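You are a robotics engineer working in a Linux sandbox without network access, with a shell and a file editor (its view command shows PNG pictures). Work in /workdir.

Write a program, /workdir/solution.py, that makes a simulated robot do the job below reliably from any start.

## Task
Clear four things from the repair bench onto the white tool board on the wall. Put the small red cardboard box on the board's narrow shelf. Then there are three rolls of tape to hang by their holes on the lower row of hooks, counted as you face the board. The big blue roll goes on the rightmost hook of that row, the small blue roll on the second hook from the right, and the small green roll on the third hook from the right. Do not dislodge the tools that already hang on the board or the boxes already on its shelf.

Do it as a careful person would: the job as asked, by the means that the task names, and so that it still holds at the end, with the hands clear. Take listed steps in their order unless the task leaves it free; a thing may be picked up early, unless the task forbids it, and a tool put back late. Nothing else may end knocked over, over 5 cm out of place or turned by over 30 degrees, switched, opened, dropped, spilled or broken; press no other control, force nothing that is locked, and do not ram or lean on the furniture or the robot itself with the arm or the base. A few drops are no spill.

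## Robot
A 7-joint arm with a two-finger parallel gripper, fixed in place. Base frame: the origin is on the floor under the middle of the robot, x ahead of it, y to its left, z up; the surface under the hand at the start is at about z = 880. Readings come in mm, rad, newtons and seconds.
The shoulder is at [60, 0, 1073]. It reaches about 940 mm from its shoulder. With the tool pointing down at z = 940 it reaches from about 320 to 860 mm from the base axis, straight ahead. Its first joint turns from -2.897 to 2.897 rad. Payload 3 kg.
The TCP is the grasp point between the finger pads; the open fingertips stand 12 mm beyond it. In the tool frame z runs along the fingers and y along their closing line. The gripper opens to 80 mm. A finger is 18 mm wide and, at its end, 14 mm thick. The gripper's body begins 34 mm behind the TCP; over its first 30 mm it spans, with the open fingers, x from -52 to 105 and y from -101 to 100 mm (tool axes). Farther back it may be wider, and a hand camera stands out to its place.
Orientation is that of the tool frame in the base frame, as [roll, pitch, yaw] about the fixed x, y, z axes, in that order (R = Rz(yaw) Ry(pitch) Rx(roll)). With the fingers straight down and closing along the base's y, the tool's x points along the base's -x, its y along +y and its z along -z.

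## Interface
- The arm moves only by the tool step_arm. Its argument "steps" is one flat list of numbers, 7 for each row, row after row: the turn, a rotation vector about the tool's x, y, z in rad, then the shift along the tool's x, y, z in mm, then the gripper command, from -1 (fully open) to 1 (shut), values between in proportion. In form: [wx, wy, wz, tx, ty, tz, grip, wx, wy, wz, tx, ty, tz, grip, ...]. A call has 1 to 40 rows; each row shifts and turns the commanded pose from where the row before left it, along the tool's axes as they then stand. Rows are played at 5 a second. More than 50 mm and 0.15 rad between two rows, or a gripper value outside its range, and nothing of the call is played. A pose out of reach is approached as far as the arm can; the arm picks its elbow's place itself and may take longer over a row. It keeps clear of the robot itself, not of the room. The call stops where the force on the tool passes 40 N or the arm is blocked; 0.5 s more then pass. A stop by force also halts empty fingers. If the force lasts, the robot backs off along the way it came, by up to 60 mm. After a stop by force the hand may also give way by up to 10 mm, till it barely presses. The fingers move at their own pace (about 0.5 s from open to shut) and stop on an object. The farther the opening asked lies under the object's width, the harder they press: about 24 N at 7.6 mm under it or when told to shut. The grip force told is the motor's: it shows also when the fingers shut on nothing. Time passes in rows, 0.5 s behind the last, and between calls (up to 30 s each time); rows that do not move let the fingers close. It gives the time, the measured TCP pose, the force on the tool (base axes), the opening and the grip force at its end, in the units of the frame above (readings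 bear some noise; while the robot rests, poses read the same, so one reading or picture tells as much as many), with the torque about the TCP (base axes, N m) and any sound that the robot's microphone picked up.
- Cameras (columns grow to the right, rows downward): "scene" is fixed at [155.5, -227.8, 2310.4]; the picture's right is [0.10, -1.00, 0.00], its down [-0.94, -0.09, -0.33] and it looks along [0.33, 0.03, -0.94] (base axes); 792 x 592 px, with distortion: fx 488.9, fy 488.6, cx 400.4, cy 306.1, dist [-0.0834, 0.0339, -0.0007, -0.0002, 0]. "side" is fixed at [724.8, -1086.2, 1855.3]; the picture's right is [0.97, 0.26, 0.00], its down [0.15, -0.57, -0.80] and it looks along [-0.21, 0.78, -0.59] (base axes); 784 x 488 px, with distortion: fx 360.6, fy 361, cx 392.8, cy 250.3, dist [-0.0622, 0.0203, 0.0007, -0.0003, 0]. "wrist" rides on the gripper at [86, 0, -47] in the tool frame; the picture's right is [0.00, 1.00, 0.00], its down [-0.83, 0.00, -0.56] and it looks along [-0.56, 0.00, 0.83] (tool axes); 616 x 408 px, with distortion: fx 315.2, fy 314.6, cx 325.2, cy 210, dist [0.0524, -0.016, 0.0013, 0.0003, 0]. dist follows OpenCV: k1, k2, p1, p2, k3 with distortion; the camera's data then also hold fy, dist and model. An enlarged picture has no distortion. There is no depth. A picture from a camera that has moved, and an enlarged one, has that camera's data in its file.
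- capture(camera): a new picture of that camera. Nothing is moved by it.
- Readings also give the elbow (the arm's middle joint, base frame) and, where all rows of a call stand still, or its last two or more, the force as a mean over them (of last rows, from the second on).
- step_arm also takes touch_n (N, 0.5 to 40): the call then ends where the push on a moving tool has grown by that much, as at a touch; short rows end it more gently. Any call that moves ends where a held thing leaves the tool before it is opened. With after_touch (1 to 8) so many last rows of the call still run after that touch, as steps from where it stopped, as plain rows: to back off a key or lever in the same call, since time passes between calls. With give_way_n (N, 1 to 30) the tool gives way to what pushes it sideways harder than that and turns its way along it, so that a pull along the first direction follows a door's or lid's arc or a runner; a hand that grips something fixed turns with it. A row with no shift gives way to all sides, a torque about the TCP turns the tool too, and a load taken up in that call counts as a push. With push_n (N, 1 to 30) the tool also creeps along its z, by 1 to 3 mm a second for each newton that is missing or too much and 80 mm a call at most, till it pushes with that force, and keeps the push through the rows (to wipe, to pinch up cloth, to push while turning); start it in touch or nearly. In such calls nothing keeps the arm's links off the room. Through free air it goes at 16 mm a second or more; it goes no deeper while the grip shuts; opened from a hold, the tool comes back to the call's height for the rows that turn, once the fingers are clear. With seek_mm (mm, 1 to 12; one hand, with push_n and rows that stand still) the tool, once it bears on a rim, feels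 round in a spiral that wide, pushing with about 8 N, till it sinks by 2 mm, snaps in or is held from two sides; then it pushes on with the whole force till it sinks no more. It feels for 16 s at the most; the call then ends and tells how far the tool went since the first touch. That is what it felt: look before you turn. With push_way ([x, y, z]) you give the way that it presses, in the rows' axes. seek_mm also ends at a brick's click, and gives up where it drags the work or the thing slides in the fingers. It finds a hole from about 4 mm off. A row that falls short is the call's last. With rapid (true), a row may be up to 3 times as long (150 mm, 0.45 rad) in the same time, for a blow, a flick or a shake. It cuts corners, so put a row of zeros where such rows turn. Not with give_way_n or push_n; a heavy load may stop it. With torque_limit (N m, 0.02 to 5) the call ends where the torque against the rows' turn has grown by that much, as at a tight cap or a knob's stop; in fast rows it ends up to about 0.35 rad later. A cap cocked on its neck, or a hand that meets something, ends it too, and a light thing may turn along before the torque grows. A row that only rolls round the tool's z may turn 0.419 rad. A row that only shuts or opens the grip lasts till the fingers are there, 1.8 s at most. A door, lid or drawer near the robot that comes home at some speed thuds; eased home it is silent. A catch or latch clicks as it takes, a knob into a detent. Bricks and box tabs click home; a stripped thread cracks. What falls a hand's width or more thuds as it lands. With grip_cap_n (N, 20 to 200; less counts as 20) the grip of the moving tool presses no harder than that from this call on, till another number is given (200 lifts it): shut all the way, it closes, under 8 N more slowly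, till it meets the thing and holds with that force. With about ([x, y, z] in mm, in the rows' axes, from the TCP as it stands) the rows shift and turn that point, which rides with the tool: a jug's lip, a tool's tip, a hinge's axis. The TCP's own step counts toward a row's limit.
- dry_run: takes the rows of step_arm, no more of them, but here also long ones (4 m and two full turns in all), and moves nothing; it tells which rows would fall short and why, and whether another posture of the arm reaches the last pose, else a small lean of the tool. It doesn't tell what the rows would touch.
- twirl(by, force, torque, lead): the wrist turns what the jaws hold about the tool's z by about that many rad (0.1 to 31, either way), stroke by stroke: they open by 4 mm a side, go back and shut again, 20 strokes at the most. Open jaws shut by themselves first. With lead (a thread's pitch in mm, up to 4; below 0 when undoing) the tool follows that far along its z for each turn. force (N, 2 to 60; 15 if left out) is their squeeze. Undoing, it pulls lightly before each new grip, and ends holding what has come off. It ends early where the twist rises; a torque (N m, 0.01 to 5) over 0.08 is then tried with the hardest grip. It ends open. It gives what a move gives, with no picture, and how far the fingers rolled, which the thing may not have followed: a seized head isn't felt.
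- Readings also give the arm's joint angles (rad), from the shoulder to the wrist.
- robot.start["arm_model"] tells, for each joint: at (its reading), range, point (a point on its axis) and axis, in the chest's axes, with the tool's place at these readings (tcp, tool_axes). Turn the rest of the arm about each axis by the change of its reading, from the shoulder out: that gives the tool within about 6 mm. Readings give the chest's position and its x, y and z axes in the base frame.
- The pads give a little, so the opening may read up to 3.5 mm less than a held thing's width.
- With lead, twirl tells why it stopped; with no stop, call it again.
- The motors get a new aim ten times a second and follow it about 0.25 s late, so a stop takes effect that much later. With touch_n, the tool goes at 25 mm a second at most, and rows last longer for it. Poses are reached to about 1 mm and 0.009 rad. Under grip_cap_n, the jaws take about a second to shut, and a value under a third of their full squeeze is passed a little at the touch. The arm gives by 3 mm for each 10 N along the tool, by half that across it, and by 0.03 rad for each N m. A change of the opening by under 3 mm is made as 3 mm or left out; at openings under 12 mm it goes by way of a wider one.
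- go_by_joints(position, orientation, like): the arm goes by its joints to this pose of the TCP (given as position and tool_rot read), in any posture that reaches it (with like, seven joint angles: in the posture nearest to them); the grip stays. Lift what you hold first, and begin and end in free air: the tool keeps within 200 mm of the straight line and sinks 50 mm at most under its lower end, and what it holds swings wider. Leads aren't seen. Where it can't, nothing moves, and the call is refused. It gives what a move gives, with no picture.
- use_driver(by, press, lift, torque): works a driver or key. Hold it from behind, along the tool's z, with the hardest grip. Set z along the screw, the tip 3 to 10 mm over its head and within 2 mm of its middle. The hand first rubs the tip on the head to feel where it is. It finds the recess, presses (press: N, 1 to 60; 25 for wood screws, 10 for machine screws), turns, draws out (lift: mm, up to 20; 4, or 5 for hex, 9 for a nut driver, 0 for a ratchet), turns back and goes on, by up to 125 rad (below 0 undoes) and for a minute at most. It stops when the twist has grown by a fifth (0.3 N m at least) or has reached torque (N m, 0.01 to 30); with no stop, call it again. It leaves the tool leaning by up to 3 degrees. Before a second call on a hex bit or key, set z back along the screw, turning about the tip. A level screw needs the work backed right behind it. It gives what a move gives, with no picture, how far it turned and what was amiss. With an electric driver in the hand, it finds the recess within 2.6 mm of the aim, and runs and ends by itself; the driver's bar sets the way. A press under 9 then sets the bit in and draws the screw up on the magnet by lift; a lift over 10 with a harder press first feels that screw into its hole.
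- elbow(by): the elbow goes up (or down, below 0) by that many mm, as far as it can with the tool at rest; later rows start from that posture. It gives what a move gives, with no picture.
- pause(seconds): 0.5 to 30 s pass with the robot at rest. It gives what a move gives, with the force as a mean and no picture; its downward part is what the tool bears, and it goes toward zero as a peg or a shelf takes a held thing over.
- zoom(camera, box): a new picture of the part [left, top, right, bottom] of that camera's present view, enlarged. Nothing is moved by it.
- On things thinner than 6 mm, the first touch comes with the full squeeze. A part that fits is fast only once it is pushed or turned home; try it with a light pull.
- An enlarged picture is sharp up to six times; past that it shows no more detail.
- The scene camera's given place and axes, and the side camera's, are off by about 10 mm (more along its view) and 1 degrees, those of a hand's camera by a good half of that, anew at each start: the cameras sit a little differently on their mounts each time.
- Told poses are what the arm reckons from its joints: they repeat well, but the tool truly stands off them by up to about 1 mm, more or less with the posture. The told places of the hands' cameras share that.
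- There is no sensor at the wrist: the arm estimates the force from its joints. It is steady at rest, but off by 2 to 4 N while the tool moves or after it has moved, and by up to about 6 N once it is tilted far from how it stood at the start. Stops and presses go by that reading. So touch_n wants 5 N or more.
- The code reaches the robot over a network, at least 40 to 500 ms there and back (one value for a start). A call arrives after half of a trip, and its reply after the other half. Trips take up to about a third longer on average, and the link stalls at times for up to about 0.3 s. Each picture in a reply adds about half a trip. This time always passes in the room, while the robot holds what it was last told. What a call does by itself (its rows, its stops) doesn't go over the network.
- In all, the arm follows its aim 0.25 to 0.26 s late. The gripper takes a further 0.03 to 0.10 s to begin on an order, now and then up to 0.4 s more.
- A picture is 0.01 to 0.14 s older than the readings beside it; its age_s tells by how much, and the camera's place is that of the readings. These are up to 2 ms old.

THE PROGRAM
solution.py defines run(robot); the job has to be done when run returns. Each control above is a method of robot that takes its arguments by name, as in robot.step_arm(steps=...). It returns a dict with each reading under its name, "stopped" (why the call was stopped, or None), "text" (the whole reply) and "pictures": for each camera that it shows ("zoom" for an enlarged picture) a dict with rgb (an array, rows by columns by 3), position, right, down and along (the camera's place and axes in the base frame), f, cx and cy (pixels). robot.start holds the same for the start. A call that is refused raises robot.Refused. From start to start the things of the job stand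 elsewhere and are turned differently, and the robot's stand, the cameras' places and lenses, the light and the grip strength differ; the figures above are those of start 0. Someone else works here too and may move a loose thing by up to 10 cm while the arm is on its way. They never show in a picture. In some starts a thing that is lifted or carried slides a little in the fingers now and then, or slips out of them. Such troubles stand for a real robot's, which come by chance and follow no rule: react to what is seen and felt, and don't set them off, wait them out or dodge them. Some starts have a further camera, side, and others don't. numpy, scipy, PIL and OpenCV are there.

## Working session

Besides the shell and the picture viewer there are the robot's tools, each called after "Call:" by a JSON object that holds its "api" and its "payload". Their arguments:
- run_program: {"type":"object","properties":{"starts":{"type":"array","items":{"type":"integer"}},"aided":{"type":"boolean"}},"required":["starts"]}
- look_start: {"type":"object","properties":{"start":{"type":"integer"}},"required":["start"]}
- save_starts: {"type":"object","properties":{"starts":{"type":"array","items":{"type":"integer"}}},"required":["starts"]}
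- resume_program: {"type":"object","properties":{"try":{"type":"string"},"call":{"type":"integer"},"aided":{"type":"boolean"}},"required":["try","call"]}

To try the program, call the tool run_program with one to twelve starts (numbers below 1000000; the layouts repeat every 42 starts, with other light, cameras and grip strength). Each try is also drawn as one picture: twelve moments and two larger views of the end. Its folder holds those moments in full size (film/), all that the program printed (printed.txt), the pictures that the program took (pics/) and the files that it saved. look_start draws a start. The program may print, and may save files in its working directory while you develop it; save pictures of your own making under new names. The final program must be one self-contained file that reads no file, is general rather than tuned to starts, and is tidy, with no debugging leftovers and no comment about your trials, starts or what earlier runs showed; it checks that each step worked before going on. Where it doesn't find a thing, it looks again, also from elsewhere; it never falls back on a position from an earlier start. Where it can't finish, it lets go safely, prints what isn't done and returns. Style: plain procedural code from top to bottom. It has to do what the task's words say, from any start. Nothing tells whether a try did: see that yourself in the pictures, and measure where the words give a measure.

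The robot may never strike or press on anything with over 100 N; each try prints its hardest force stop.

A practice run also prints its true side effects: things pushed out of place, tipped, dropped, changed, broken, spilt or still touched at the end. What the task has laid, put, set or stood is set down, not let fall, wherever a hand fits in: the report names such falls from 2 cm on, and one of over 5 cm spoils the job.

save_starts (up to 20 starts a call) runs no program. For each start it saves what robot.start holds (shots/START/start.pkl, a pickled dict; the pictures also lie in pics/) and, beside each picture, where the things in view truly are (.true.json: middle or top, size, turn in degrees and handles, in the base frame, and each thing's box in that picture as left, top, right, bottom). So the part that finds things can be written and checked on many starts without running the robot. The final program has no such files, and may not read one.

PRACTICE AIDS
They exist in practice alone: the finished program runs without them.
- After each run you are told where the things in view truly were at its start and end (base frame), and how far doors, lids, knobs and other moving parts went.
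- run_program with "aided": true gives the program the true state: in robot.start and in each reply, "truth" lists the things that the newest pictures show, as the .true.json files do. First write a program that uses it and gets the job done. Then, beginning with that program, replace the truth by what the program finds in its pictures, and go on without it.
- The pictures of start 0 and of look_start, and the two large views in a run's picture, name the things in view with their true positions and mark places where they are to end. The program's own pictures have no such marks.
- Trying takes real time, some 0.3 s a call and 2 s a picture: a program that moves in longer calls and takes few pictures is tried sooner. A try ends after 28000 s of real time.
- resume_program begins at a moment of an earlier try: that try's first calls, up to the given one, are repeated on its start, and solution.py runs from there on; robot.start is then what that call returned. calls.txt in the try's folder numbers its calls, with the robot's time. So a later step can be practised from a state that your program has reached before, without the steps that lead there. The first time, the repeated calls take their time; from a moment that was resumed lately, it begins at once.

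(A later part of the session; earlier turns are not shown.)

```bash
cd /workdir; cat src/50_pick.py src/60_place.py src/70_run.py; cat dev/devlog.py dev/devrun.py
```

```text
# ---------------------------------------------------------------- picking up and setting down

def best_plan(s, plans, usable=lambda plan: True):
    """The plan with the least cost and strain of those whose tool poses the arm can run through, or None."""
    best, lowest = None, np.inf
    for plan in sorted(plans, key=lambda plan: plan.cost):
        if plan.cost >= lowest:
            break
        postures = [posture(s.arm, p, R) for p, R in plan.poses]
        if any(q is None for q in postures) or np.ptp(postures, axis=0).max() > 1.8:
            continue
        cost = plan.cost + 10 * max(strain(s.arm, q) for q in postures)
        if cost < lowest and usable(plan):
            best, lowest = plan, cost
    return best


def crowding(tops, p, R, opening):
    """How much the fingers, the gripper's body and the camera would crowd the things that stand around."""
    x, y, z = ((tops - p) @ R).T
    cost = 0
    for back, front, side, end, margin, weight in ((-10, 10, opening / 2 + 16, 12, 10, 20),
                                                   (-52, 35, 101, -34, 30, 1), (0, 105, 35, -34, 30, 1)):
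        gap = np.linalg.norm(np.maximum(0, [back - x, x - front, np.abs(y) - side, z - end]), axis=0)
        cost += weight * np.sum(np.maximum(0, 1 - gap / margin) ** 2)
    return cost


def grasp(thing, tops, p, R, width, opening, cost):
    """A plan to take the thing with the tool at this pose; its 'held' is the thing in the tool's frame."""
    held = altered(thing, centre=(thing.centre - p) @ R, axes=R.T @ thing.axes, grip_width=width, opening=opening)
    cost += crowding(tops, p, R, opening) + sum(100 * max(0, R[:, 0] @ bad[:, 0]) ** 8 for bad in thing.bad_grasps)
    return SimpleNamespace(held=held, poses=[(p - 45 * R[:, 2] + 200 * UP, R), (p, R)], cost=cost)


def from_above(x, pitch):
    return frame(-UP, x) @ turn(Y * np.radians(pitch))


def box_grasps(box, tops):
    """Across the box's width, and shallow, so that the fingers will clear the shelf's lip."""
    _, width, height = box.size
    for side, pitch, shift in product((1, -1), (0, 12, -12), (0, 12, -12)):
        p = box.centre + shift * box.axes[:, 0] + (min(28.5, height - 9) + 12 - height / 2) * UP
        yield grasp(box, tops, p, from_above(side * box.axes[:, 0], pitch), width, min(width + 22, 80),
                    2 * abs(pitch) + abs(shift))


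def roll_grasps(roll, tops):
    """Across a roll that fits between the fingers, else by its wall. A shallow hold reaches farther."""
    outer, core, width = roll.size
    wall = outer - core + 3
    for angle, pitch in product(np.radians(np.arange(0, 360, 15)), (0, 12, -12, 22, -22)):
        R = from_above(level(angle), pitch)
        top = roll.centre + (width / 2 + 12) * UP
        if outer < 35:
            for overlap, cost in ((width - 5, 0), (width / 2, 40)):
                yield grasp(roll, tops, top - overlap * UP, R, 2 * outer, 80, cost + 2 * abs(pitch))
        else:
            for side in (1, -1):
                p = top - (width - 6) * UP + side * (outer - wall / 2) * R[:, 1]
                yield grasp(roll, tops, p, R, wall, wall + 26, 2 * abs(pitch))


def confirm_place(s, thing):
    seen, rim = fit_on_bench(s, [look(s)], thing, resize=False)
    turned = 0 if thing.roll else np.linalg.norm(turn_of(seen.axes @ thing.axes.T))
    if rim < 50 or np.linalg.norm(seen.centre - thing.centre) > 5 or turned > 0.12:
        raise Failed("it is no longer where it was")


def pick_up(s, thing, plan):
    if plan is None or not travel(s, *plan.poses[0]):
        raise Failed("it lies out of reach")
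    p, R = plan.poses[1]
    jaws(s, plan.held.opening)
    for height in (70, 0):
        advance(s, p - 45 * R[:, 2] + height * UP, R, step=20)
        confirm_place(s, thing)
    thing.bad_grasps.append(R)
    ease(s, p, R, 3)
    jaws(s, 0)
    if abs(s.width - plan.held.grip_width) > 5:
        jaws(s, plan.held.opening)
        raise Failed("the fingers did not close on it")
    thing.bad_grasps.pop()
    note_hold(s, altered(plan.held, centre=plan.held.centre + (p - s.p) @ R * [1, 0, 1], grip_width=s.width))
    s.way_back = []
    line(s, p + 230 * UP, R)
    check_hold(s)


def tool_pose(held, centre, axes):
    """The tool's pose that brings the held thing to this pose."""
    R = axes @ held.axes.T
    return centre - R @ held.centre, R


def carry(s, p, R):
    arrived = travel(s, p, R)
    check_hold(s)
    if not arrived:
        raise Failed("the arm could not carry it there")


def let_go(s, opening):
    check_hold(s)
    jaws(s, opening)
    s.held, s.way_back = None, []


def set_down(s, centre, axes):
    """Puts the held thing on the bench and takes the hand away."""
    carry(s, *tool_pose(s.held, centre + 220 * UP, axes))
    advance(s, *tool_pose(in_hand(s), centre + 25 * UP, axes))
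    ease(s, *tool_pose(in_hand(s), centre - 3 * UP, axes), 9)
    let_go(s, s.held.opening)
    line(s, s.p - 45 * s.R[:, 2], step=15)
    line(s, s.p + 200 * UP)


# ---------------------------------------------------------------- onto the shelf

def shelf_place(s, box):
    """How far to the left the box goes: in the free stretch, and away from the hooks above it."""
    low, high = s.shelf.free
    lefts = np.arange(low + box.size[0] / 2 + 10, high - box.size[0] / 2 - 10)
    if len(lefts) == 0:
        raise Failed("the shelf has no room for it")
    room = np.min([np.abs(lefts - hook.left) for hook in s.hooks], axis=0)
    return lefts[np.argmax(np.minimum(room, 70) - 0.1 * np.abs(lefts - (low + high) / 2))]


def shelvings(s, held):
    """Plans to bring the box, leaning back, over the shelf's lip and down on one edge behind it."""
    shelf, left = s.shelf, shelf_place(s, held)
    for lean, side in product((40, 43, 46), (1, -1)):
        across, _, upward = (s.board.axes @ turn(-Y * np.radians(lean))).T
        from_edge = (held.grip_width + 1) / 2 * across + held.size[2] / 2 * upward
        path = [on_board(s.board, out, left, shelf.underside + above) + from_edge
                for out, above in ((WALL_GAP + 10, 45), (shelf.depth + 30, 45), (shelf.depth - 8, 36),
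                                   (shelf.depth - 22, 23), (shelf.depth - 22, 4))]
        axes = frame(upward, side * s.board.left)
        poses = [tool_pose(held, path[k], axes) for k in (0, 3)]
        if stretch(s.arm, *poses[1]) < REACH - 8:
            yield SimpleNamespace(cost=10 * lean, poses=poses, path=path, axes=axes, tipping=(lean / 2 - 12) * across)


def shelve(s, box):
    """The hand can't stand upright over the shelf, so the box is set on one edge and then tipped flat."""
    tops = inspect(s, box)
    pick_up(s, box, best_plan(s, box_grasps(box, tops), lambda plan: any(shelvings(s, plan.held))))
    plan = best_plan(s, shelvings(s, s.held))
    if plan is None:
        raise Failed("the shelf is out of reach")
    far, before, over, low, down = plan.path
    carry(s, *plan.poses[0])
    advance(s, *tool_pose(in_hand(s), before, plan.axes))
    advance(s, *tool_pose(in_hand(s), over, plan.axes), step=10)
    ease(s, *tool_pose(in_hand(s), low, plan.axes), 4, touch=12)
    ease(s, *tool_pose(s.held, down, plan.axes), 10)
    width = s.width
    let_go(s, width + 11)
    line(s, s.p + plan.tipping, step=4)
    jaws(s, width + 23)
    jaws(s, 80)
    line(s, s.p + 20 * plan.axes[:, 2], step=10)
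    line(s, s.p + far - before - 50 * s.board.inward)


# ---------------------------------------------------------------- onto a hook

def sag(roll, hook):
    """How far the middle of a hanging roll is below the top of the hook's shaft."""
    return np.sqrt(max((roll.size[1] - 3) ** 2 - (hook.span / 2) ** 2, 0))


def threadings(s, held, hook, spare):
    """Plans to thread the upright roll over the hook's tip and lower it, with so much reach to spare."""
    high = min(hook.top + 13 - sag(held, hook), (hook.top + hook.shaft - 3) / 2)
    rest, half = hook.shaft + 4 - sag(held, hook), held.size[2] / 2
    aside = np.sign(hook.left - s.arm.shoulder @ s.board.left)
    for past in (15, 10, 6):
        path = [on_board(s.board, out, hook.left, height)
                for out, height in ((WALL_GAP + 10, high), (hook.out + half + 25, high),
                                    (hook.out - half - past, high), (hook.out - half - 15, rest))]
        for yaw, pitch, spin in product((0, 8, 16), (0, 8), range(0, 360, 30)):
            lean = Rotation.from_euler("ZYX", [aside * yaw, -pitch, spin], degrees=True).as_matrix()
            axes = s.board.axes @ lean @ frame(-X, Z)
            poses = [tool_pose(held, path[k], axes) for k in (0, 2, 3)]
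            farthest = max(stretch(s.arm, p, R) for p, R in poses)
            finger_by_hook = abs(held.centre[1]) > 20 and poses[0][0][2] > high - 0.3 * abs(held.centre[1])
            if farthest < REACH - spare and not finger_by_hook:
                cost = 0.4 * yaw + 0.6 * pitch - 0.8 * past + 0.5 * max(0, farthest - REACH + 30)
                yield SimpleNamespace(cost=cost, poses=poses, path=path, axes=axes)


def thread(s, hook):
    plan = best_plan(s, threadings(s, s.held, hook, 3))
    if plan is None:
        raise Failed("its hook is out of reach")
    far, before, over, rest = plan.path
    carry(s, *plan.poses[0])
    advance(s, *tool_pose(in_hand(s), before, plan.axes))
    advance(s, *tool_pose(in_hand(s), before, plan.axes))
    ease(s, *tool_pose(s.held, over, plan.axes), 4, touch=12)
    ease(s, *tool_pose(in_hand(s), rest, plan.axes), 7, touch=10)
    let_go(s, min(s.held.grip_width + 16, 80))
    line(s, s.p - 40 * s.R[:, 2], step=10)
    line(s, s.p + far - before + 20 * s.board.inward)


def over_tip(s, held, hook, side):
    """The farthest-reaching tool pose that has a pinched roll round the hook's tip."""
    tip = on_board(s.board, hook.out + 3, hook.left, hook.top)
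    axes = frame(tip - s.arm.shoulder, UP - 0.4 * s.board.inward)
    lever = held.centre + [-WRIST_SIDE, 0, WRIST_BACK]
    play_in_hole = held.size[1] - 5.5
    spare = REACH - 0.7 + np.linalg.norm(lever) + play_in_hole - np.linalg.norm(tip - s.arm.shoulder)
    R = axes @ frame(lever, side * Y).T
    p = tip - (play_in_hole - min(spare, 8)) * axes[:, 2] - R @ held.centre
    return SimpleNamespace(p=p, R=R, up=axes[:, 0], ahead=axes[:, 2], spare=spare, side=side)


def pinches(s, roll, hook, tops):
    """Plans to take a roll that juts over the bench's edge by its faces: squarely, or by a corner of the pads."""
    square_on = (12 + roll.size[0] - 10) * Z
    by_corner = [-9, 0, 12] + (roll.size[0] - 7) * unit([-WRIST_SIDE - 9, 0, WRIST_BACK + 12])
    for side, (centre, cost, spare) in product((1, -1), ((square_on, 0, 7), (by_corner, 100, -1))):
        R = frame(s.board.inward, side * s.board.left)
        plan = grasp(roll, tops[:0], roll.centre + UP - R @ centre, R, roll.size[2], 50, cost)
        plan.held.centre = centre
        if over_tip(s, plan.held, hook, 1).spare > spare:
            yield plan


def free_edge(s, roll):
    """A clear place at the bench's front edge, beside the robot, and what stands round it."""
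    for side in np.sign(roll.centre @ s.board.left) * np.array([1, -1]):
        places = [s.board.axes @ [s.edge + 13, side * aside, roll.centre[2]] for aside in (430, 410, 450, 390, 470)]
        tops = clutter(s, look_round(s, places[0]), places[0])
        tops = tops[np.hypot(*(tops - roll.centre).T[:2]) > roll.size[0] + 8]
        for place in places:
            if np.sum(np.hypot(*(tops - place).T[:2]) < roll.size[0] + 15) < 5:
                return place, tops
    raise Failed("the bench's edge has no free place")


def move_to_edge(s, roll, tops):
    place, tops_there = free_edge(s, roll)
    pick_up(s, roll, best_plan(s, roll_grasps(roll, tops)))
    plans = [grasp(altered(roll, centre=place, axes=axes), tops_there, *tool_pose(s.held, place, axes), 0, 80, 0)
             for axes in (turn(UP * angle) for angle in np.radians(np.arange(0, 360, 30)))]
    plan = best_plan(s, plans)
    if plan is None:
        raise Failed("the bench's edge is out of reach")
    set_down(s, place, plan.poses[1][1] @ s.held.axes)
    roll.centre = place


def slip_over(s, hook):
    """Lowers a pinched roll over the tip of a far hook; let go, it swings down onto the shaft."""
    plans = [over_tip(s, s.held, hook, side) for side in (1, -1)]
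    for plan in plans:
        plan.cost = 0
        plan.poses = [(plan.p - 150 * s.board.inward + 60 * UP, plan.R), (plan.p - 20 * plan.ahead, plan.R)]
    plan = best_plan(s, plans)
    if plan is None:
        raise Failed("its hook is out of reach")
    carry(s, *plan.poses[0])
    for back, above, step in ((60, 25, 30), (0, 25, 10), (0, 14, 4), (0, -12, 3)):
        aim = over_tip(s, in_hand(s), hook, plan.side)
        if aim.spare < -2:
            raise Failed("its hook is out of reach")
        advance(s, aim.p + above * aim.up - back * aim.ahead, aim.R, step=step)
    let_go(s, 28)
    jaws(s, 50)
    line(s, s.p - 60 * aim.ahead, step=15)
    line(s, *plan.poses[0])


def hang(s, roll):
    """Threads the roll on its hook. For a hook too far for that, it is taken anew at the bench's edge."""
    hook = s.hooks[roll.hook]
    tops = inspect(s, roll)
    plan = best_plan(s, roll_grasps(roll, tops), lambda plan: any(threadings(s, plan.held, hook, 7)))
    if plan:
        pick_up(s, roll, plan)
        thread(s, hook)
        return
    if not any(pinches(s, roll, hook, tops)):
        raise Failed("its hook is out of reach")
    if roll.centre @ s.board.inward > s.edge + 17:
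        move_to_edge(s, roll, tops)
        tops = inspect(s, roll)
    if roll.centre @ s.board.inward > s.edge + 17:
        raise Failed("it does not jut over the bench's edge")
    pick_up(s, roll, best_plan(s, pinches(s, roll, hook, tops)))
    slip_over(s, hook)


# ---------------------------------------------------------------- checking

def in_place(s, thing):
    """Whether a new picture shows the box on the shelf, or the roll hanging on its hook."""
    if thing.size is None:
        return False
    if thing.roll:
        hook = s.hooks[thing.hook]
        target = on_board(s.board, hook.out / 2, hook.left, hook.shaft + 3 - sag(thing, hook))
    else:
        target = on_board(s.board, s.shelf.depth / 2, shelf_place(s, thing), s.shelf.underside + 8 + thing.size[2] / 2)
    way = unit(unit((s.arm.shoulder - target) * [1, 1, 0]) - s.board.inward)
    for distance in (400, 440, 480):
        view = look_from(s, target + distance * way + (30 if thing.roll else 170) * UP, target, [UP])
        if view:
            break
    else:
        return False
    mask = colour_mask(s, view, thing.colour)
    if thing.roll:
        ring = circle((thing.size[0] + thing.size[1]) / 2, 0) @ frame(s.board.inward, UP).T
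        rings = np.array([target + ring + shift * s.board.inward for shift in np.arange(-40, 41, 5)])
        return sample(view, mask.astype(np.float32), rings, outside=0).mean(1).max() > 0.7
    box = altered(thing, centre=target, axes=frame(UP, s.board.left))
    return mask[silhouette(view, corners(box, 10))].sum() > 0.3 * silhouette(view, corners(box)).sum()


# ---------------------------------------------------------------- the job

def recover(s, thing):
    """Backs away from the place of a failed step, and puts what is still held back where it lay."""
    back_out(s)
    if s.held and s.width > 4:
        s.held.grip_width = s.width
        try:
            set_down(s, thing.centre, thing.axes)
        except Failed:
            line(s, s.p - max(0, s.p[2] - s.bench) * UP, step=5, touch_n=8)
            jaws(s, 80)
            line(s, s.p + 180 * UP)
    s.held = None
    jaws(s, 80)


def run(robot):
    s = begin(robot)
    things = [new_thing("the red box", "red"),
              new_thing("the big blue roll", "blue", hook=0, core_range=(30, 60)),
              new_thing("the small blue roll", "blue", hook=1, core_range=(12, 30)),
              new_thing("the small green roll", "green", hook=2, core_range=(12, 30))]
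    try:
        survey_board(s)
        survey_bench(s, things)
    except Failed as trouble:
        print(f"Nothing is done: {trouble}.")
        return
    for thing in things:
        for _ in range(ATTEMPTS):
            try:
                (hang if thing.roll else shelve)(s, thing)
            except Failed as trouble:
                print(f"Trouble with {thing.name}: {trouble}.")
                recover(s, thing)
            if in_place(s, thing):
                break
    undone = [thing.name for thing in things if not in_place(s, thing)]
    print(f"Not done: {', '.join(undone)}." if undone else "All four things are on the tool board.")

import pickle, time
LOG = []
_look = look
def look(s):
    rob = s.robot; got = []
    def capture(**k): got.append(rob.capture(**k)); return got[0]
    s.robot = SimpleNamespace(capture=capture)
    try: v = _look(s)
    finally: s.robot = rob
    v.truth = got[0].get('truth', []); v.p, v.R, v.q, v.width = s.p, s.R, s.q, s.width; v.tag = getattr(s, 'tag', ''); LOG.append(v); return v
_travel = travel
def travel(s, p, R):
    rob = s.robot; goal = posture(s.arm, p, R)
    def go(**k):
        q0 = s.q
        try: r = rob.go_by_joints(**k)
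        except rob.Refused as e: print('  refused', np.round(k['position']), q0.round(1), np.round(k['like'], 1), str(e)[:80]); raise
        q = np.array(r['joint angles']); path = np.linspace(q0, q, 12)
        gap = min(wall_gap(s, x) for x in path); low = min((forward(s.arm, x)[0] + HAND @ forward(s.arm, x)[1].T)[:, 2].min() for x in path)
        if gap < 225 or low < 990 or np.abs(q - k['like']).max() > 0.7 or r['stopped']: print('  go', np.round(k['position']), q.round(1), np.round(k['like'], 1), 'gap %.0f low %.0f' % (gap, low), (r['stopped'] or '')[:60])
        return r
    s.robot = SimpleNamespace(go_by_joints=go, step_arm=rob.step_arm, Refused=rob.Refused)
    try: ok = _travel(s, p, R)
    finally: s.robot = rob
    if not ok: print('  travel failed', p.round(), s.p.round())
    return ok


# ---- development wrappers
import time as _time
TRUTH = {}
def true_one(s, th, c):
    ts = [t for t in LOG[-1].truth if ('tape' in t['name'] if th.roll else 'fret wire' in t['name'])]
    return min(ts, key=lambda t: np.linalg.norm(t['centre'] - c)) if ts else None
_in_hand = in_hand
def in_hand(s):
    before = s.held; lb = s.held_look; h = _in_hand(s); v = LOG[-1]; v.tag = 'hand ' + h.name[4:]; v.held = s.held_look; v.before = lb
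    d = h.centre - before.centre; a = np.degrees(turn_of(h.axes @ before.axes.T)); c = s.p + s.R @ h.centre; t = true_one(s, h, c)
    e = (c - t['centre']) @ s.R if t else np.zeros(3)
    if h is before or np.abs(d).max() > 2 or np.abs(a).max() > 3 or np.abs(e).max() > 2.5: print('   in hand', len(LOG) - 1, 'REJECTED' * (h is before), d.round(1), a[1].round(1), h.centre.round(1), 'err', e.round(1) if t else '')
    return h
_note_hold = note_hold
def note_hold(s, held):
    _note_hold(s, held); v = LOG[-1]; v.tag = 'hand ref'; v.held = s.held_look; v.before = s.held
_confirm = confirm_place
def confirm_place(s, thing):
    try: _confirm(s, thing)
    finally: LOG[-1].tag = 'confirm'; LOG[-1].thing = altered(thing)
_in_place = in_place
def in_place(s, thing):
    r = _in_place(s, thing); LOG[-1].tag = 'check'; return r
_inspect = inspect
def inspect(s, thing):
    s.tag = 'inspect'; r = _inspect(s, thing); s.tag = ''
    print(thing.name, thing.centre.round(1), thing.size.round(1), 'bench', s.bench, 'tops', len(r)); return r
_pick = pick_up
def pick_up(s, thing, plan):
    if plan: print('   grasp cost %.0f' % plan.cost, plan.held.centre.round(), 'pitch %.0f' % np.degrees(np.arccos(-plan.poses[1][1][2, 2])))
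    _pick(s, thing, plan)
_line = line
def line(s, p, R=None, step=30, **o):
    r = _line(s, p, R, step, **o)
    if r or np.linalg.norm(s.p - p) > 2.5: print('   line off', (s.p - p).round(1), s.q.round(1), (r or '')[:70])
    return r
_let_go = let_go
def let_go(s, opening):
    c = s.p + s.R @ s.held.centre
    print('   let go at', c.round(1), 'w %.1f' % s.width, 'stretch %.0f' % stretch(s.arm, s.p, s.R), s.q.round(1)); _let_go(s, opening)
_begin = begin
S = []
def begin(robot):
    S.append(_begin(robot)); return S[0]
_sb = survey_bench
def survey_bench(s, things):
    s.tag = 'sweep'; _sb(s, things); s.tag = ''
    print('shelf', s.shelf.depth, round(s.shelf.underside, 1), [round(x) for x in s.shelf.free], 'hooks', [[round(float(x), 1) for x in (h.out, h.left, h.top, h.shaft, h.span)] for h in s.hooks[:3]], 'edge', s.edge)
_run = run
def run(robot):
    t = _time.time()
    try: _run(robot)
    finally:
        print('real %.0f s' % (_time.time() - t))
        pickle.dump(dict(log=LOG, s={k: v for k, v in vars(S[0]).items() if k != 'robot'}, start={k: v for k, v in robot.start.items() if k != 'pictures'}), open('log.pkl', 'wb'))
```

```bash
cd /workdir; ls runs; cat dev/off.py; cat dev/hand.py; cat dev/mont.py; ls dev; cat runs/016_start1/printed.txt; echo ----; cat runs/016_start11/printed.txt
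```

```text
002_start1
003_start0
004_start0
005_start7
006_start7
007_start7
008_start7
009_start7
010_start0
010_start7
011_start0
011_start57
011_start60
011_start7
012_start0
012_start57
012_start60
012_start7
013_start0
014_start0
015_start14
015_start4
015_start57
015_start7
016_start1
016_start11
016_start13
016_start17
016_start18
016_start3
016_start7
016_start9
import sys, glob, pickle, time
for f in sorted(glob.glob('/workdir/src/[1-6]*.py')): exec(compile(open(f).read(), f, 'exec'))
np.set_printoptions(suppress=True, precision=2, linewidth=200)
def load(run, portrait=True):
    D = pickle.load(open(run + '/log.pkl', 'rb'))
    s = SimpleNamespace(arm=make_arm(D['start']), mount_error=np.zeros(6), board=None, L=D['log'], truth=list(D['truth'].values()))
    for v in s.L: correct(v, np.zeros(6)); v.hidden = fingers_and_rim(v, v.p, v.R, v.width)
    s.views = [v for v in s.L if v.tag in ('over', 'board')]
    if not portrait: s.views = s.views[:7]
    s.views = [v for v in s.views if see_holes(v)]
    calibrate(s, s.views)
    for v in s.L: correct(v, s.mount_error)
    h = [t for t in s.truth if t['name'] == 'bottom third tool board hook'][0]
    a = np.radians(h['yaw'] + 90); s.n = level(a); s.l = np.cross(UP, s.n); s.o = np.array([*h['top'][:2], 0]) + s.n + 114.3 * s.l
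    s.T = lambda p: (np.asarray(p) - s.o) @ np.array([s.n, s.l, UP]).T
    s.TB = lambda p: s.T(np.asarray(p) @ s.board.axes.T)
    return s
def save(name, im): cv2.imwrite('/workdir/pics/' + name + '.png', im[..., ::-1] if im.ndim == 3 else im)
exec(open('/workdir/dev/off.py').read())
D=pickle.load(open(sys.argv[1]+'/log.pkl','rb')); L=D['log']; s=SimpleNamespace(**D['s'])
sel=[int(v) for v in sys.argv[2].split(',')] if sys.argv[2][0].isdigit() else [i for i,v in enumerate(L) if any(k in v.tag for k in sys.argv[2].split(','))]
cols=int(sys.argv[3]) if len(sys.argv)>3 else 3
ims=[]
def draw(im,v,th,col):
    h=cv2.convexHull(project(v,corners(th)).astype(np.float32)).round().astype(np.int32); cv2.polylines(im,[h],True,col,1)
    if th.roll:
        face=np.sign((v.eye-th.centre)@th.axes[:,2])*th.size[2]/2
        cv2.polylines(im,[project(v,th.centre+circle(th.size[1],face)@th.axes.T).round().astype(np.int32)],True,col,1)
for i in sel:
    v=L[i]; im=v.rgb.copy()
    cv2.drawContours(im,cv2.findContours(v.hidden.astype(np.uint8),cv2.RETR_LIST,cv2.CHAIN_APPROX_NONE)[0],-1,(90,90,90),1)
    th=None
    if hasattr(v,'held'):
        for h,col in ((v.before,(255,255,0)),(v.held,(0,255,255))):
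            th=altered(h,centre=v.p+v.R@h.centre,axes=v.R@h.axes); draw(im,v,th,col)
    if hasattr(v,'thing'): th=v.thing; draw(im,v,th,(255,255,0))
    if th:
        for e in colour_edges(s,v,th,10)[:2]:
            for u,w in e.round().astype(int): im[min(w,407),min(u,615)]=(255,0,255)
    cv2.putText(im,f'{i} {v.tag}',(5,25),0,0.7,(255,255,0),2)
    ims.append(cv2.resize(im,(616,408) if cols<=3 else (462,306),interpolation=cv2.INTER_AREA))
while len(ims)%cols: ims.append(ims[0]*0)
save('m0',np.vstack([np.hstack(ims[j:j+cols]) for j in range(0,len(ims),cols)]))
print(sel)
import pickle, cv2, numpy as np, sys
D=pickle.load(open(sys.argv[1]+'/log.pkl','rb')); L=D['log']
sel=[int(v) for v in sys.argv[2].split(',')] if len(sys.argv)>2 and sys.argv[2][0].isdigit() else [i for i,e in enumerate(L) if len(sys.argv)<3 or any(k in e.tag for k in sys.argv[2].split(','))]
cols=int(sys.argv[3]) if len(sys.argv)>3 else 3
ims=[]
for i in sel:
    e=L[i]; im=cv2.resize(getattr(e,'drawn',e.rgb),(616,408) if cols<=3 else (462,306),interpolation=cv2.INTER_AREA); cv2.putText(im,f'{i} {e.tag}',(5,25),0,0.7,(255,255,0),2); ims.append(im)
while len(ims)%cols: ims.append(ims[0]*0)
N=cols*(3 if cols<=3 else 4)
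for k in range(0,len(ims),N):
    s=ims[k:k+N]
    cv2.imwrite(f'/workdir/pics/m{k//N}.png',np.vstack([np.hstack(s[j:j+cols]) for j in range(0,len(s),cols)])[:,:,::-1])
print(len(L),[(i,e.tag) for i,e in enumerate(L)] if len(sys.argv)<3 else sel)
base.py
cal0.pkl
devlog.py
devrun.py
far1.py
far2.py
far3.py
far4.py
far5.py
hand.py
kin.py
lat.py
mech.py
mont.py
off.py
survey1.py
t1.py
t10.py
t11.py
t12.py
t13.py
t2.py
t3.py
t4.py
t5.py
t6.py
t7.py
t8.py
t9.py
tri.py
  go [ 523.  264. 1326.] [ 1.2 -0.4 -0.4  2.4  0.9 -0.5 -0.9] [ 0.4 -0.4  0.2  2.5  0.1 -0.4 -0.1] gap 284 low 1212 
Nothing is done: the lower row of hooks was not found.
real 115 s
----
  refused [ 330.  481. 1441.] [ 1.3  0.1  0.1  0.7 -0.6  1.7  0.6] [ 1.3 -0.2  0.1  1.9 -1.6  1.4  0.2] it found no way there; nothing moved
  go [ 458.  401. 1354.] [ 1.5 -0.4 -0.5  2.3  0.8 -0.5 -0.9] [ 0.8 -0.3 -0.   2.4 -0.  -0.4  0. ] gap 312 low 1237 
shelf 98.0 1300.4 [-32, 180] hooks [[89.0, -138.0, 1514.4, 1502.4, 21.8], [81.3, 116.4, 1519.4, 1499.9, 0.0], [72.1, 348.3, 1516.4, 1499.9, 0.0]] edge 270.0
the red box [434.4 186.6 901.1] [89.4 38.8 40.2] bench 881.0 tops 2897
   grasp cost 2 [ 0.  0. 20.] pitch 0
   in hand 29  [ 0.3  0.  -1.5] -0.8 [ 0.6  0.  18.6] err [-0.6  0.7 -2.9]
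   in hand 30  [-1.2  0.   2.8] 1.0 [-0.6  0.  21.4] err [-1.6 -0.5 -0. ]
   let go at [ 568.5  634.3 1335.1] w 38.9 stretch 699 [ 0.9  0.5  0.   0.9 -0.1  1.  -1.4]
the big blue roll [544.1  -6.1 892.9] [55.6 41.2 23.9] bench 881.0 tops 2262
   grasp cost 0 [ 0. 47.  6.] pitch 0
Trouble with the big blue roll: it is no longer where it was.
the big blue roll [544.9  90.  892.4] [55.9 41.2 23.9] bench 880.5 tops 2649
   grasp cost 15 [ -0. -47.   6.] pitch 0
   in hand 49  [-0.1  0.   3.3] 3.4 [ -0.2 -47.1  10.1] err [-0.9 -0.4  2.9]
   in hand 50  [0.4 0.  0.4] 0.4 [  0.2 -47.1  10.4] err [ 0.1 -0.1  3.5]
   line off [-34.  -34.7  -1.1] [ 0.8  0.7 -0.7  0.6 -1.8 -0.6  1.6] 
   line off [-33.  -35.1  -1.2] [ 0.8  0.7 -0.7  0.6 -1.8 -0.6  1.6] 
Trouble with the big blue roll: something was in the way.
   in hand 51  [-0.3  0.  -3. ] -3.2 [ -0.1 -47.1   7.5] err [-0.2 -1.4  0.5]
   line off [0.7 0.2 3. ] [ 0.1  0.1 -0.   2.4  0.   0.6 -3.3] stopped in row 7: the force on the tool changed by as much as was aske
   let go at [545.4  90.2 892.6] w 18.8 stretch 414 [ 0.1  0.1 -0.   2.4  0.   0.6 -3.3]
the big blue roll [544.9  89.9 892.6] [55.7 41.2 24.2] bench 880.5 tops 2489
   grasp cost 11 [  0. -47.   6.] pitch 0
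   in hand 63  [0.3 0.  1.3] 1.0 [ -0.3 -46.9   8.1] err [-0.1  0.1  2.7]
   line off [-38.5 -38.3   0.1] [ 0.8  0.7 -0.8  0.6 -1.7 -0.6  1.6] 
   line off [-38.3 -38.3  -0.1] [ 0.8  0.7 -0.8  0.6 -1.7 -0.6  1.6] 
Trouble with the big blue roll: something was in the way.
   in hand 64  [ 0.7  0.  -3.1] -3.3 [  0.4 -46.9   5. ] err [-0.3 -0.7 -1.1]
   line off [ 0.3 -0.6  3.9] [ 0.1  0.1 -0.   2.4  0.   0.6 -3.3] stopped in row 7: the force on the tool changed by as much as was aske
   let go at [545.2  89.3 893.7] w 18.8 stretch 411 [ 0.1  0.1 -0.   2.4  0.   0.6 -3.3]
the big blue roll [544.6  89.2 893. ] [55.6 41.2 24. ] bench 881.0 tops 2463
   grasp cost 12 [ -0. -47.   6.] pitch 0
   line off [-40.  -39.9  -0.6] [ 0.9  0.7 -0.8  0.6 -1.8 -0.6  1.6] 
   line off [-38.7 -39.6  -1.1] [ 0.9  0.7 -0.8  0.6 -1.8 -0.6  1.6] 
Trouble with the big blue roll: something was in the way.
   in hand 77  [-0.   0.  -2.4] -2.9 [  0.5 -46.9   4.6] err [ 1.1 -1.1 -1.8]
   in hand 78  [ 0.5  0.  -0.5] -0.2 [  1.  -46.9   4.1] err [ 1.  -1.1 -2.8]
   line off [0.9 0.1 4.8] [ 0.1  0.1 -0.   2.4  0.   0.6 -3.3] stopped in row 7: the force on the tool changed by as much as was aske
   let go at [545.4  89.3 895. ] w 18.8 stretch 410 [ 0.1  0.1 -0.   2.4  0.   0.6 -3.3]
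the big blue roll [544.1  89.3 892.9] [55.6 41.2 23.8] bench 881.0 tops 2453
   grasp cost 11 [ -0. -47.   6.] pitch 0
   in hand 88  [0.1 0.  2.4] 3.6 [  0.5 -46.9   8.7] err [-0.  -0.4  1.9]
   in hand 89  [0.  0.  0.1] -0.2 [  0.5 -46.9   8.8] err [-0.1  0.3  2.6]
   line off [-34.6 -36.7  -0.8] [ 0.8  0.7 -0.7  0.6 -1.8 -0.6  1.6] 
   line off [-33.2 -36.2  -2.2] [ 0.8  0.7 -0.7  0.6 -1.8 -0.5  1.6] 
Trouble with the big blue roll: something was in the way.
   line off [-0.  -0.4  3.3] [ 0.1  0.1 -0.   2.4  0.   0.6 -3.3] stopped in row 7: the force on the tool changed by as much as was aske
   let go at [544.1  88.9 893.3] w 18.6 stretch 412 [ 0.1  0.1 -0.   2.4  0.   0.6 -3.3]
the big blue roll [543.1  88.9 893. ] [55.7 41.2 23.9] bench 881.0 tops 2442
   grasp cost 10 [ -0. -47.   6.] pitch 0
   line off [-35.5 -36.8   0.4] [ 0.8  0.7 -0.8  0.6 -1.8 -0.6  1.6] 
   line off [-33.9 -36.6  -1. ] [ 0.8  0.7 -0.8  0.6 -1.8 -0.6  1.6] 
Trouble with the big blue roll: something was in the way.
   in hand 103  [ 0.4  0.  -3.5] -3.5 [  0.1 -46.9   6. ] err [ 0.2 -1.3 -1.1]
   line off [0.8 0.4 2.2] [ 0.1  0.1 -0.   2.4  0.   0.6 -3.3] stopped in row 7: the force on the tool changed by as much as was aske
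   let go at [544.   89.3 892.3] w 18.6 stretch 412 [ 0.1  0.1 -0.   2.4  0.   0.6 -3.3]
the small blue roll [374.3 107.  889.3] [30.4 20.4 19.7] bench 879.5 tops 1605
   grasp cost 0 [0. 0. 7.] pitch 0
   in hand 115  [-0.5  0.   0.9] 0.6 [-0.8  0.   9.6] err [-2.1  0.1  2.5]
   let go at [ 531.7  697.6 1487.7] w 61.3 stretch 706 [ 0.8  0.7  0.2  0.8 -0.9  0.2 -0.6]
the small green roll [296.7 184.6 890.1] [30.3 20.4 18.2] bench 881.0 tops 1184
Trouble with the small green roll: its hook is out of reach.
the small green roll [296.6 184.5 889.7] [30.4 20.5 18.5] bench 880.5 tops 1158
Trouble with the small green roll: its hook is out of reach.
the small green roll [296.5 184.7 889.9] [30.3 20.4 18.7] bench 880.5 tops 1165
Trouble with the small green roll: its hook is out of reach.
the small green roll [296.5 184.6 889.8] [30.3 20.4 18.6] bench 880.5 tops 1172
Trouble with the small green roll: its hook is out of reach.
the small green roll [296.4 184.6 890.2] [30.3 20.4 18.3] bench 881.0 tops 1162
Trouble with the small green roll: its hook is out of reach.
the small green roll [296.5 184.7 889.8] [30.3 20.4 18.6] bench 880.5 tops 1172
Trouble with the small green roll: its hook is out of reach.
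Not done: the big blue roll, the small green roll.
real 1618 s
```

```bash
cd /workdir; python dev/mont.py runs/016_start1 0,1,2,3,4,5,6,7,8 3; cp pics/m0.png pics/a1.png; python dev/mont.py runs/016_start11 0,1,2,3,4,5,6,7,8 3; for r in runs/01[3-6]*; do echo $r $(grep -h '^shelf' $r/printed.txt); done
```

```text
16 [0, 1, 2, 3, 4, 5, 6, 7, 8]
158 [0, 1, 2, 3, 4, 5, 6, 7, 8]
runs/013_start0
runs/014_start0 shelf 97.0 1300.3 [-291, -73] hooks [[91.5, -389.6, 1520.3, 1501.8, 21.3], [80.6, -135.9, 1519.3, 1500.8, 0.0], [81.5, 93.0, 1520.3, 1500.8, 0.0]] edge 222.0
runs/015_start14 shelf 97.0 1299.4 [-136, 80] hooks [[90.7, -238.7, 1519.9, 1500.9, 20.9], [81.5, 15.5, 1519.4, 1500.4, 0.0], [81.6, 244.4, 1520.4, 1499.9, 0.0]] edge 270.0
runs/015_start4 shelf 99.0 1299.9 [-182, 30] hooks [[93.1, -285.5, 1519.4, 1500.4, 23.5], [80.3, -33.2, 1516.9, 1499.9, 0.0], [82.0, 195.3, 1519.9, 1499.9, 0.0]] edge 219.0
runs/015_start57 shelf 97.0 1299.7 [-86, 126] hooks [[91.7, -189.3, 1520.7, 1501.2, 20.1], [79.8, 64.5, 1517.7, 1500.2, 0.0], [80.1, 293.6, 1519.7, 1500.2, 0.0]] edge 221.0
runs/015_start7 shelf 97.0 1299.4 [-38, 180] hooks [[92.1, -138.1, 1518.4, 1501.4, 20.7], [80.7, 115.4, 1518.4, 1499.9, 0.0], [80.1, 344.3, 1520.4, 1499.9, 0.0]] edge 271.0
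runs/016_start1
runs/016_start11 shelf 98.0 1300.4 [-32, 180] hooks [[89.0, -138.0, 1514.4, 1502.4, 21.8], [81.3, 116.4, 1519.4, 1499.9, 0.0], [72.1, 348.3, 1516.4, 1499.9, 0.0]] edge 270.0
runs/016_start13 shelf 98.0 1300.5 [-136, 80] hooks [[90.7, -239.2, 1520.5, 1501.0, 21.7], [81.7, 15.6, 1519.5, 1500.5, 0.0], [80.8, 243.9, 1519.5, 1500.0, 0.0]] edge 221.0
runs/016_start17 shelf 98.0 1301.0 [-138, 78] hooks [[92.1, -239.8, 1521.0, 1501.5, 20.6], [81.4, 13.8, 1520.0, 1501.0, 0.0], [82.0, 242.4, 1521.0, 1500.5, 0.0]] edge 272.0
runs/016_start18 shelf 98.0 1301.2 [-86, 128] hooks [[90.0, -189.7, 1520.7, 1501.7, 21.6], [81.5, 65.2, 1520.2, 1500.7, 0.0], [79.8, 293.8, 1520.2, 1500.7, 0.0]] edge 222.0
runs/016_start3 shelf 98.0 1301.0 [-83, 127] hooks [[91.9, -188.2, 1521.0, 1501.5, 20.2], [79.4, 65.5, 1517.0, 1500.5, 0.0], [80.8, 294.1, 1520.0, 1500.5, 0.0]] edge 222.0
runs/016_start7 shelf 97.0 1299.4 [-36, 180] hooks [[91.2, -138.3, 1518.4, 1501.9, 21.5], [81.3, 115.6, 1519.4, 1499.9, 0.0], [79.9, 344.8, 1520.4, 1499.9, 0.0]] edge 270.0
runs/016_start9 shelf 98.0 1301.9 [-86, 128] hooks [[91.0, -188.9, 1521.9, 1502.4, 21.9], [81.0, 66.0, 1520.9, 1501.9, 0.0], [79.0, 294.8, 1521.9, 1501.4, 0.0]] edge 221.0
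```

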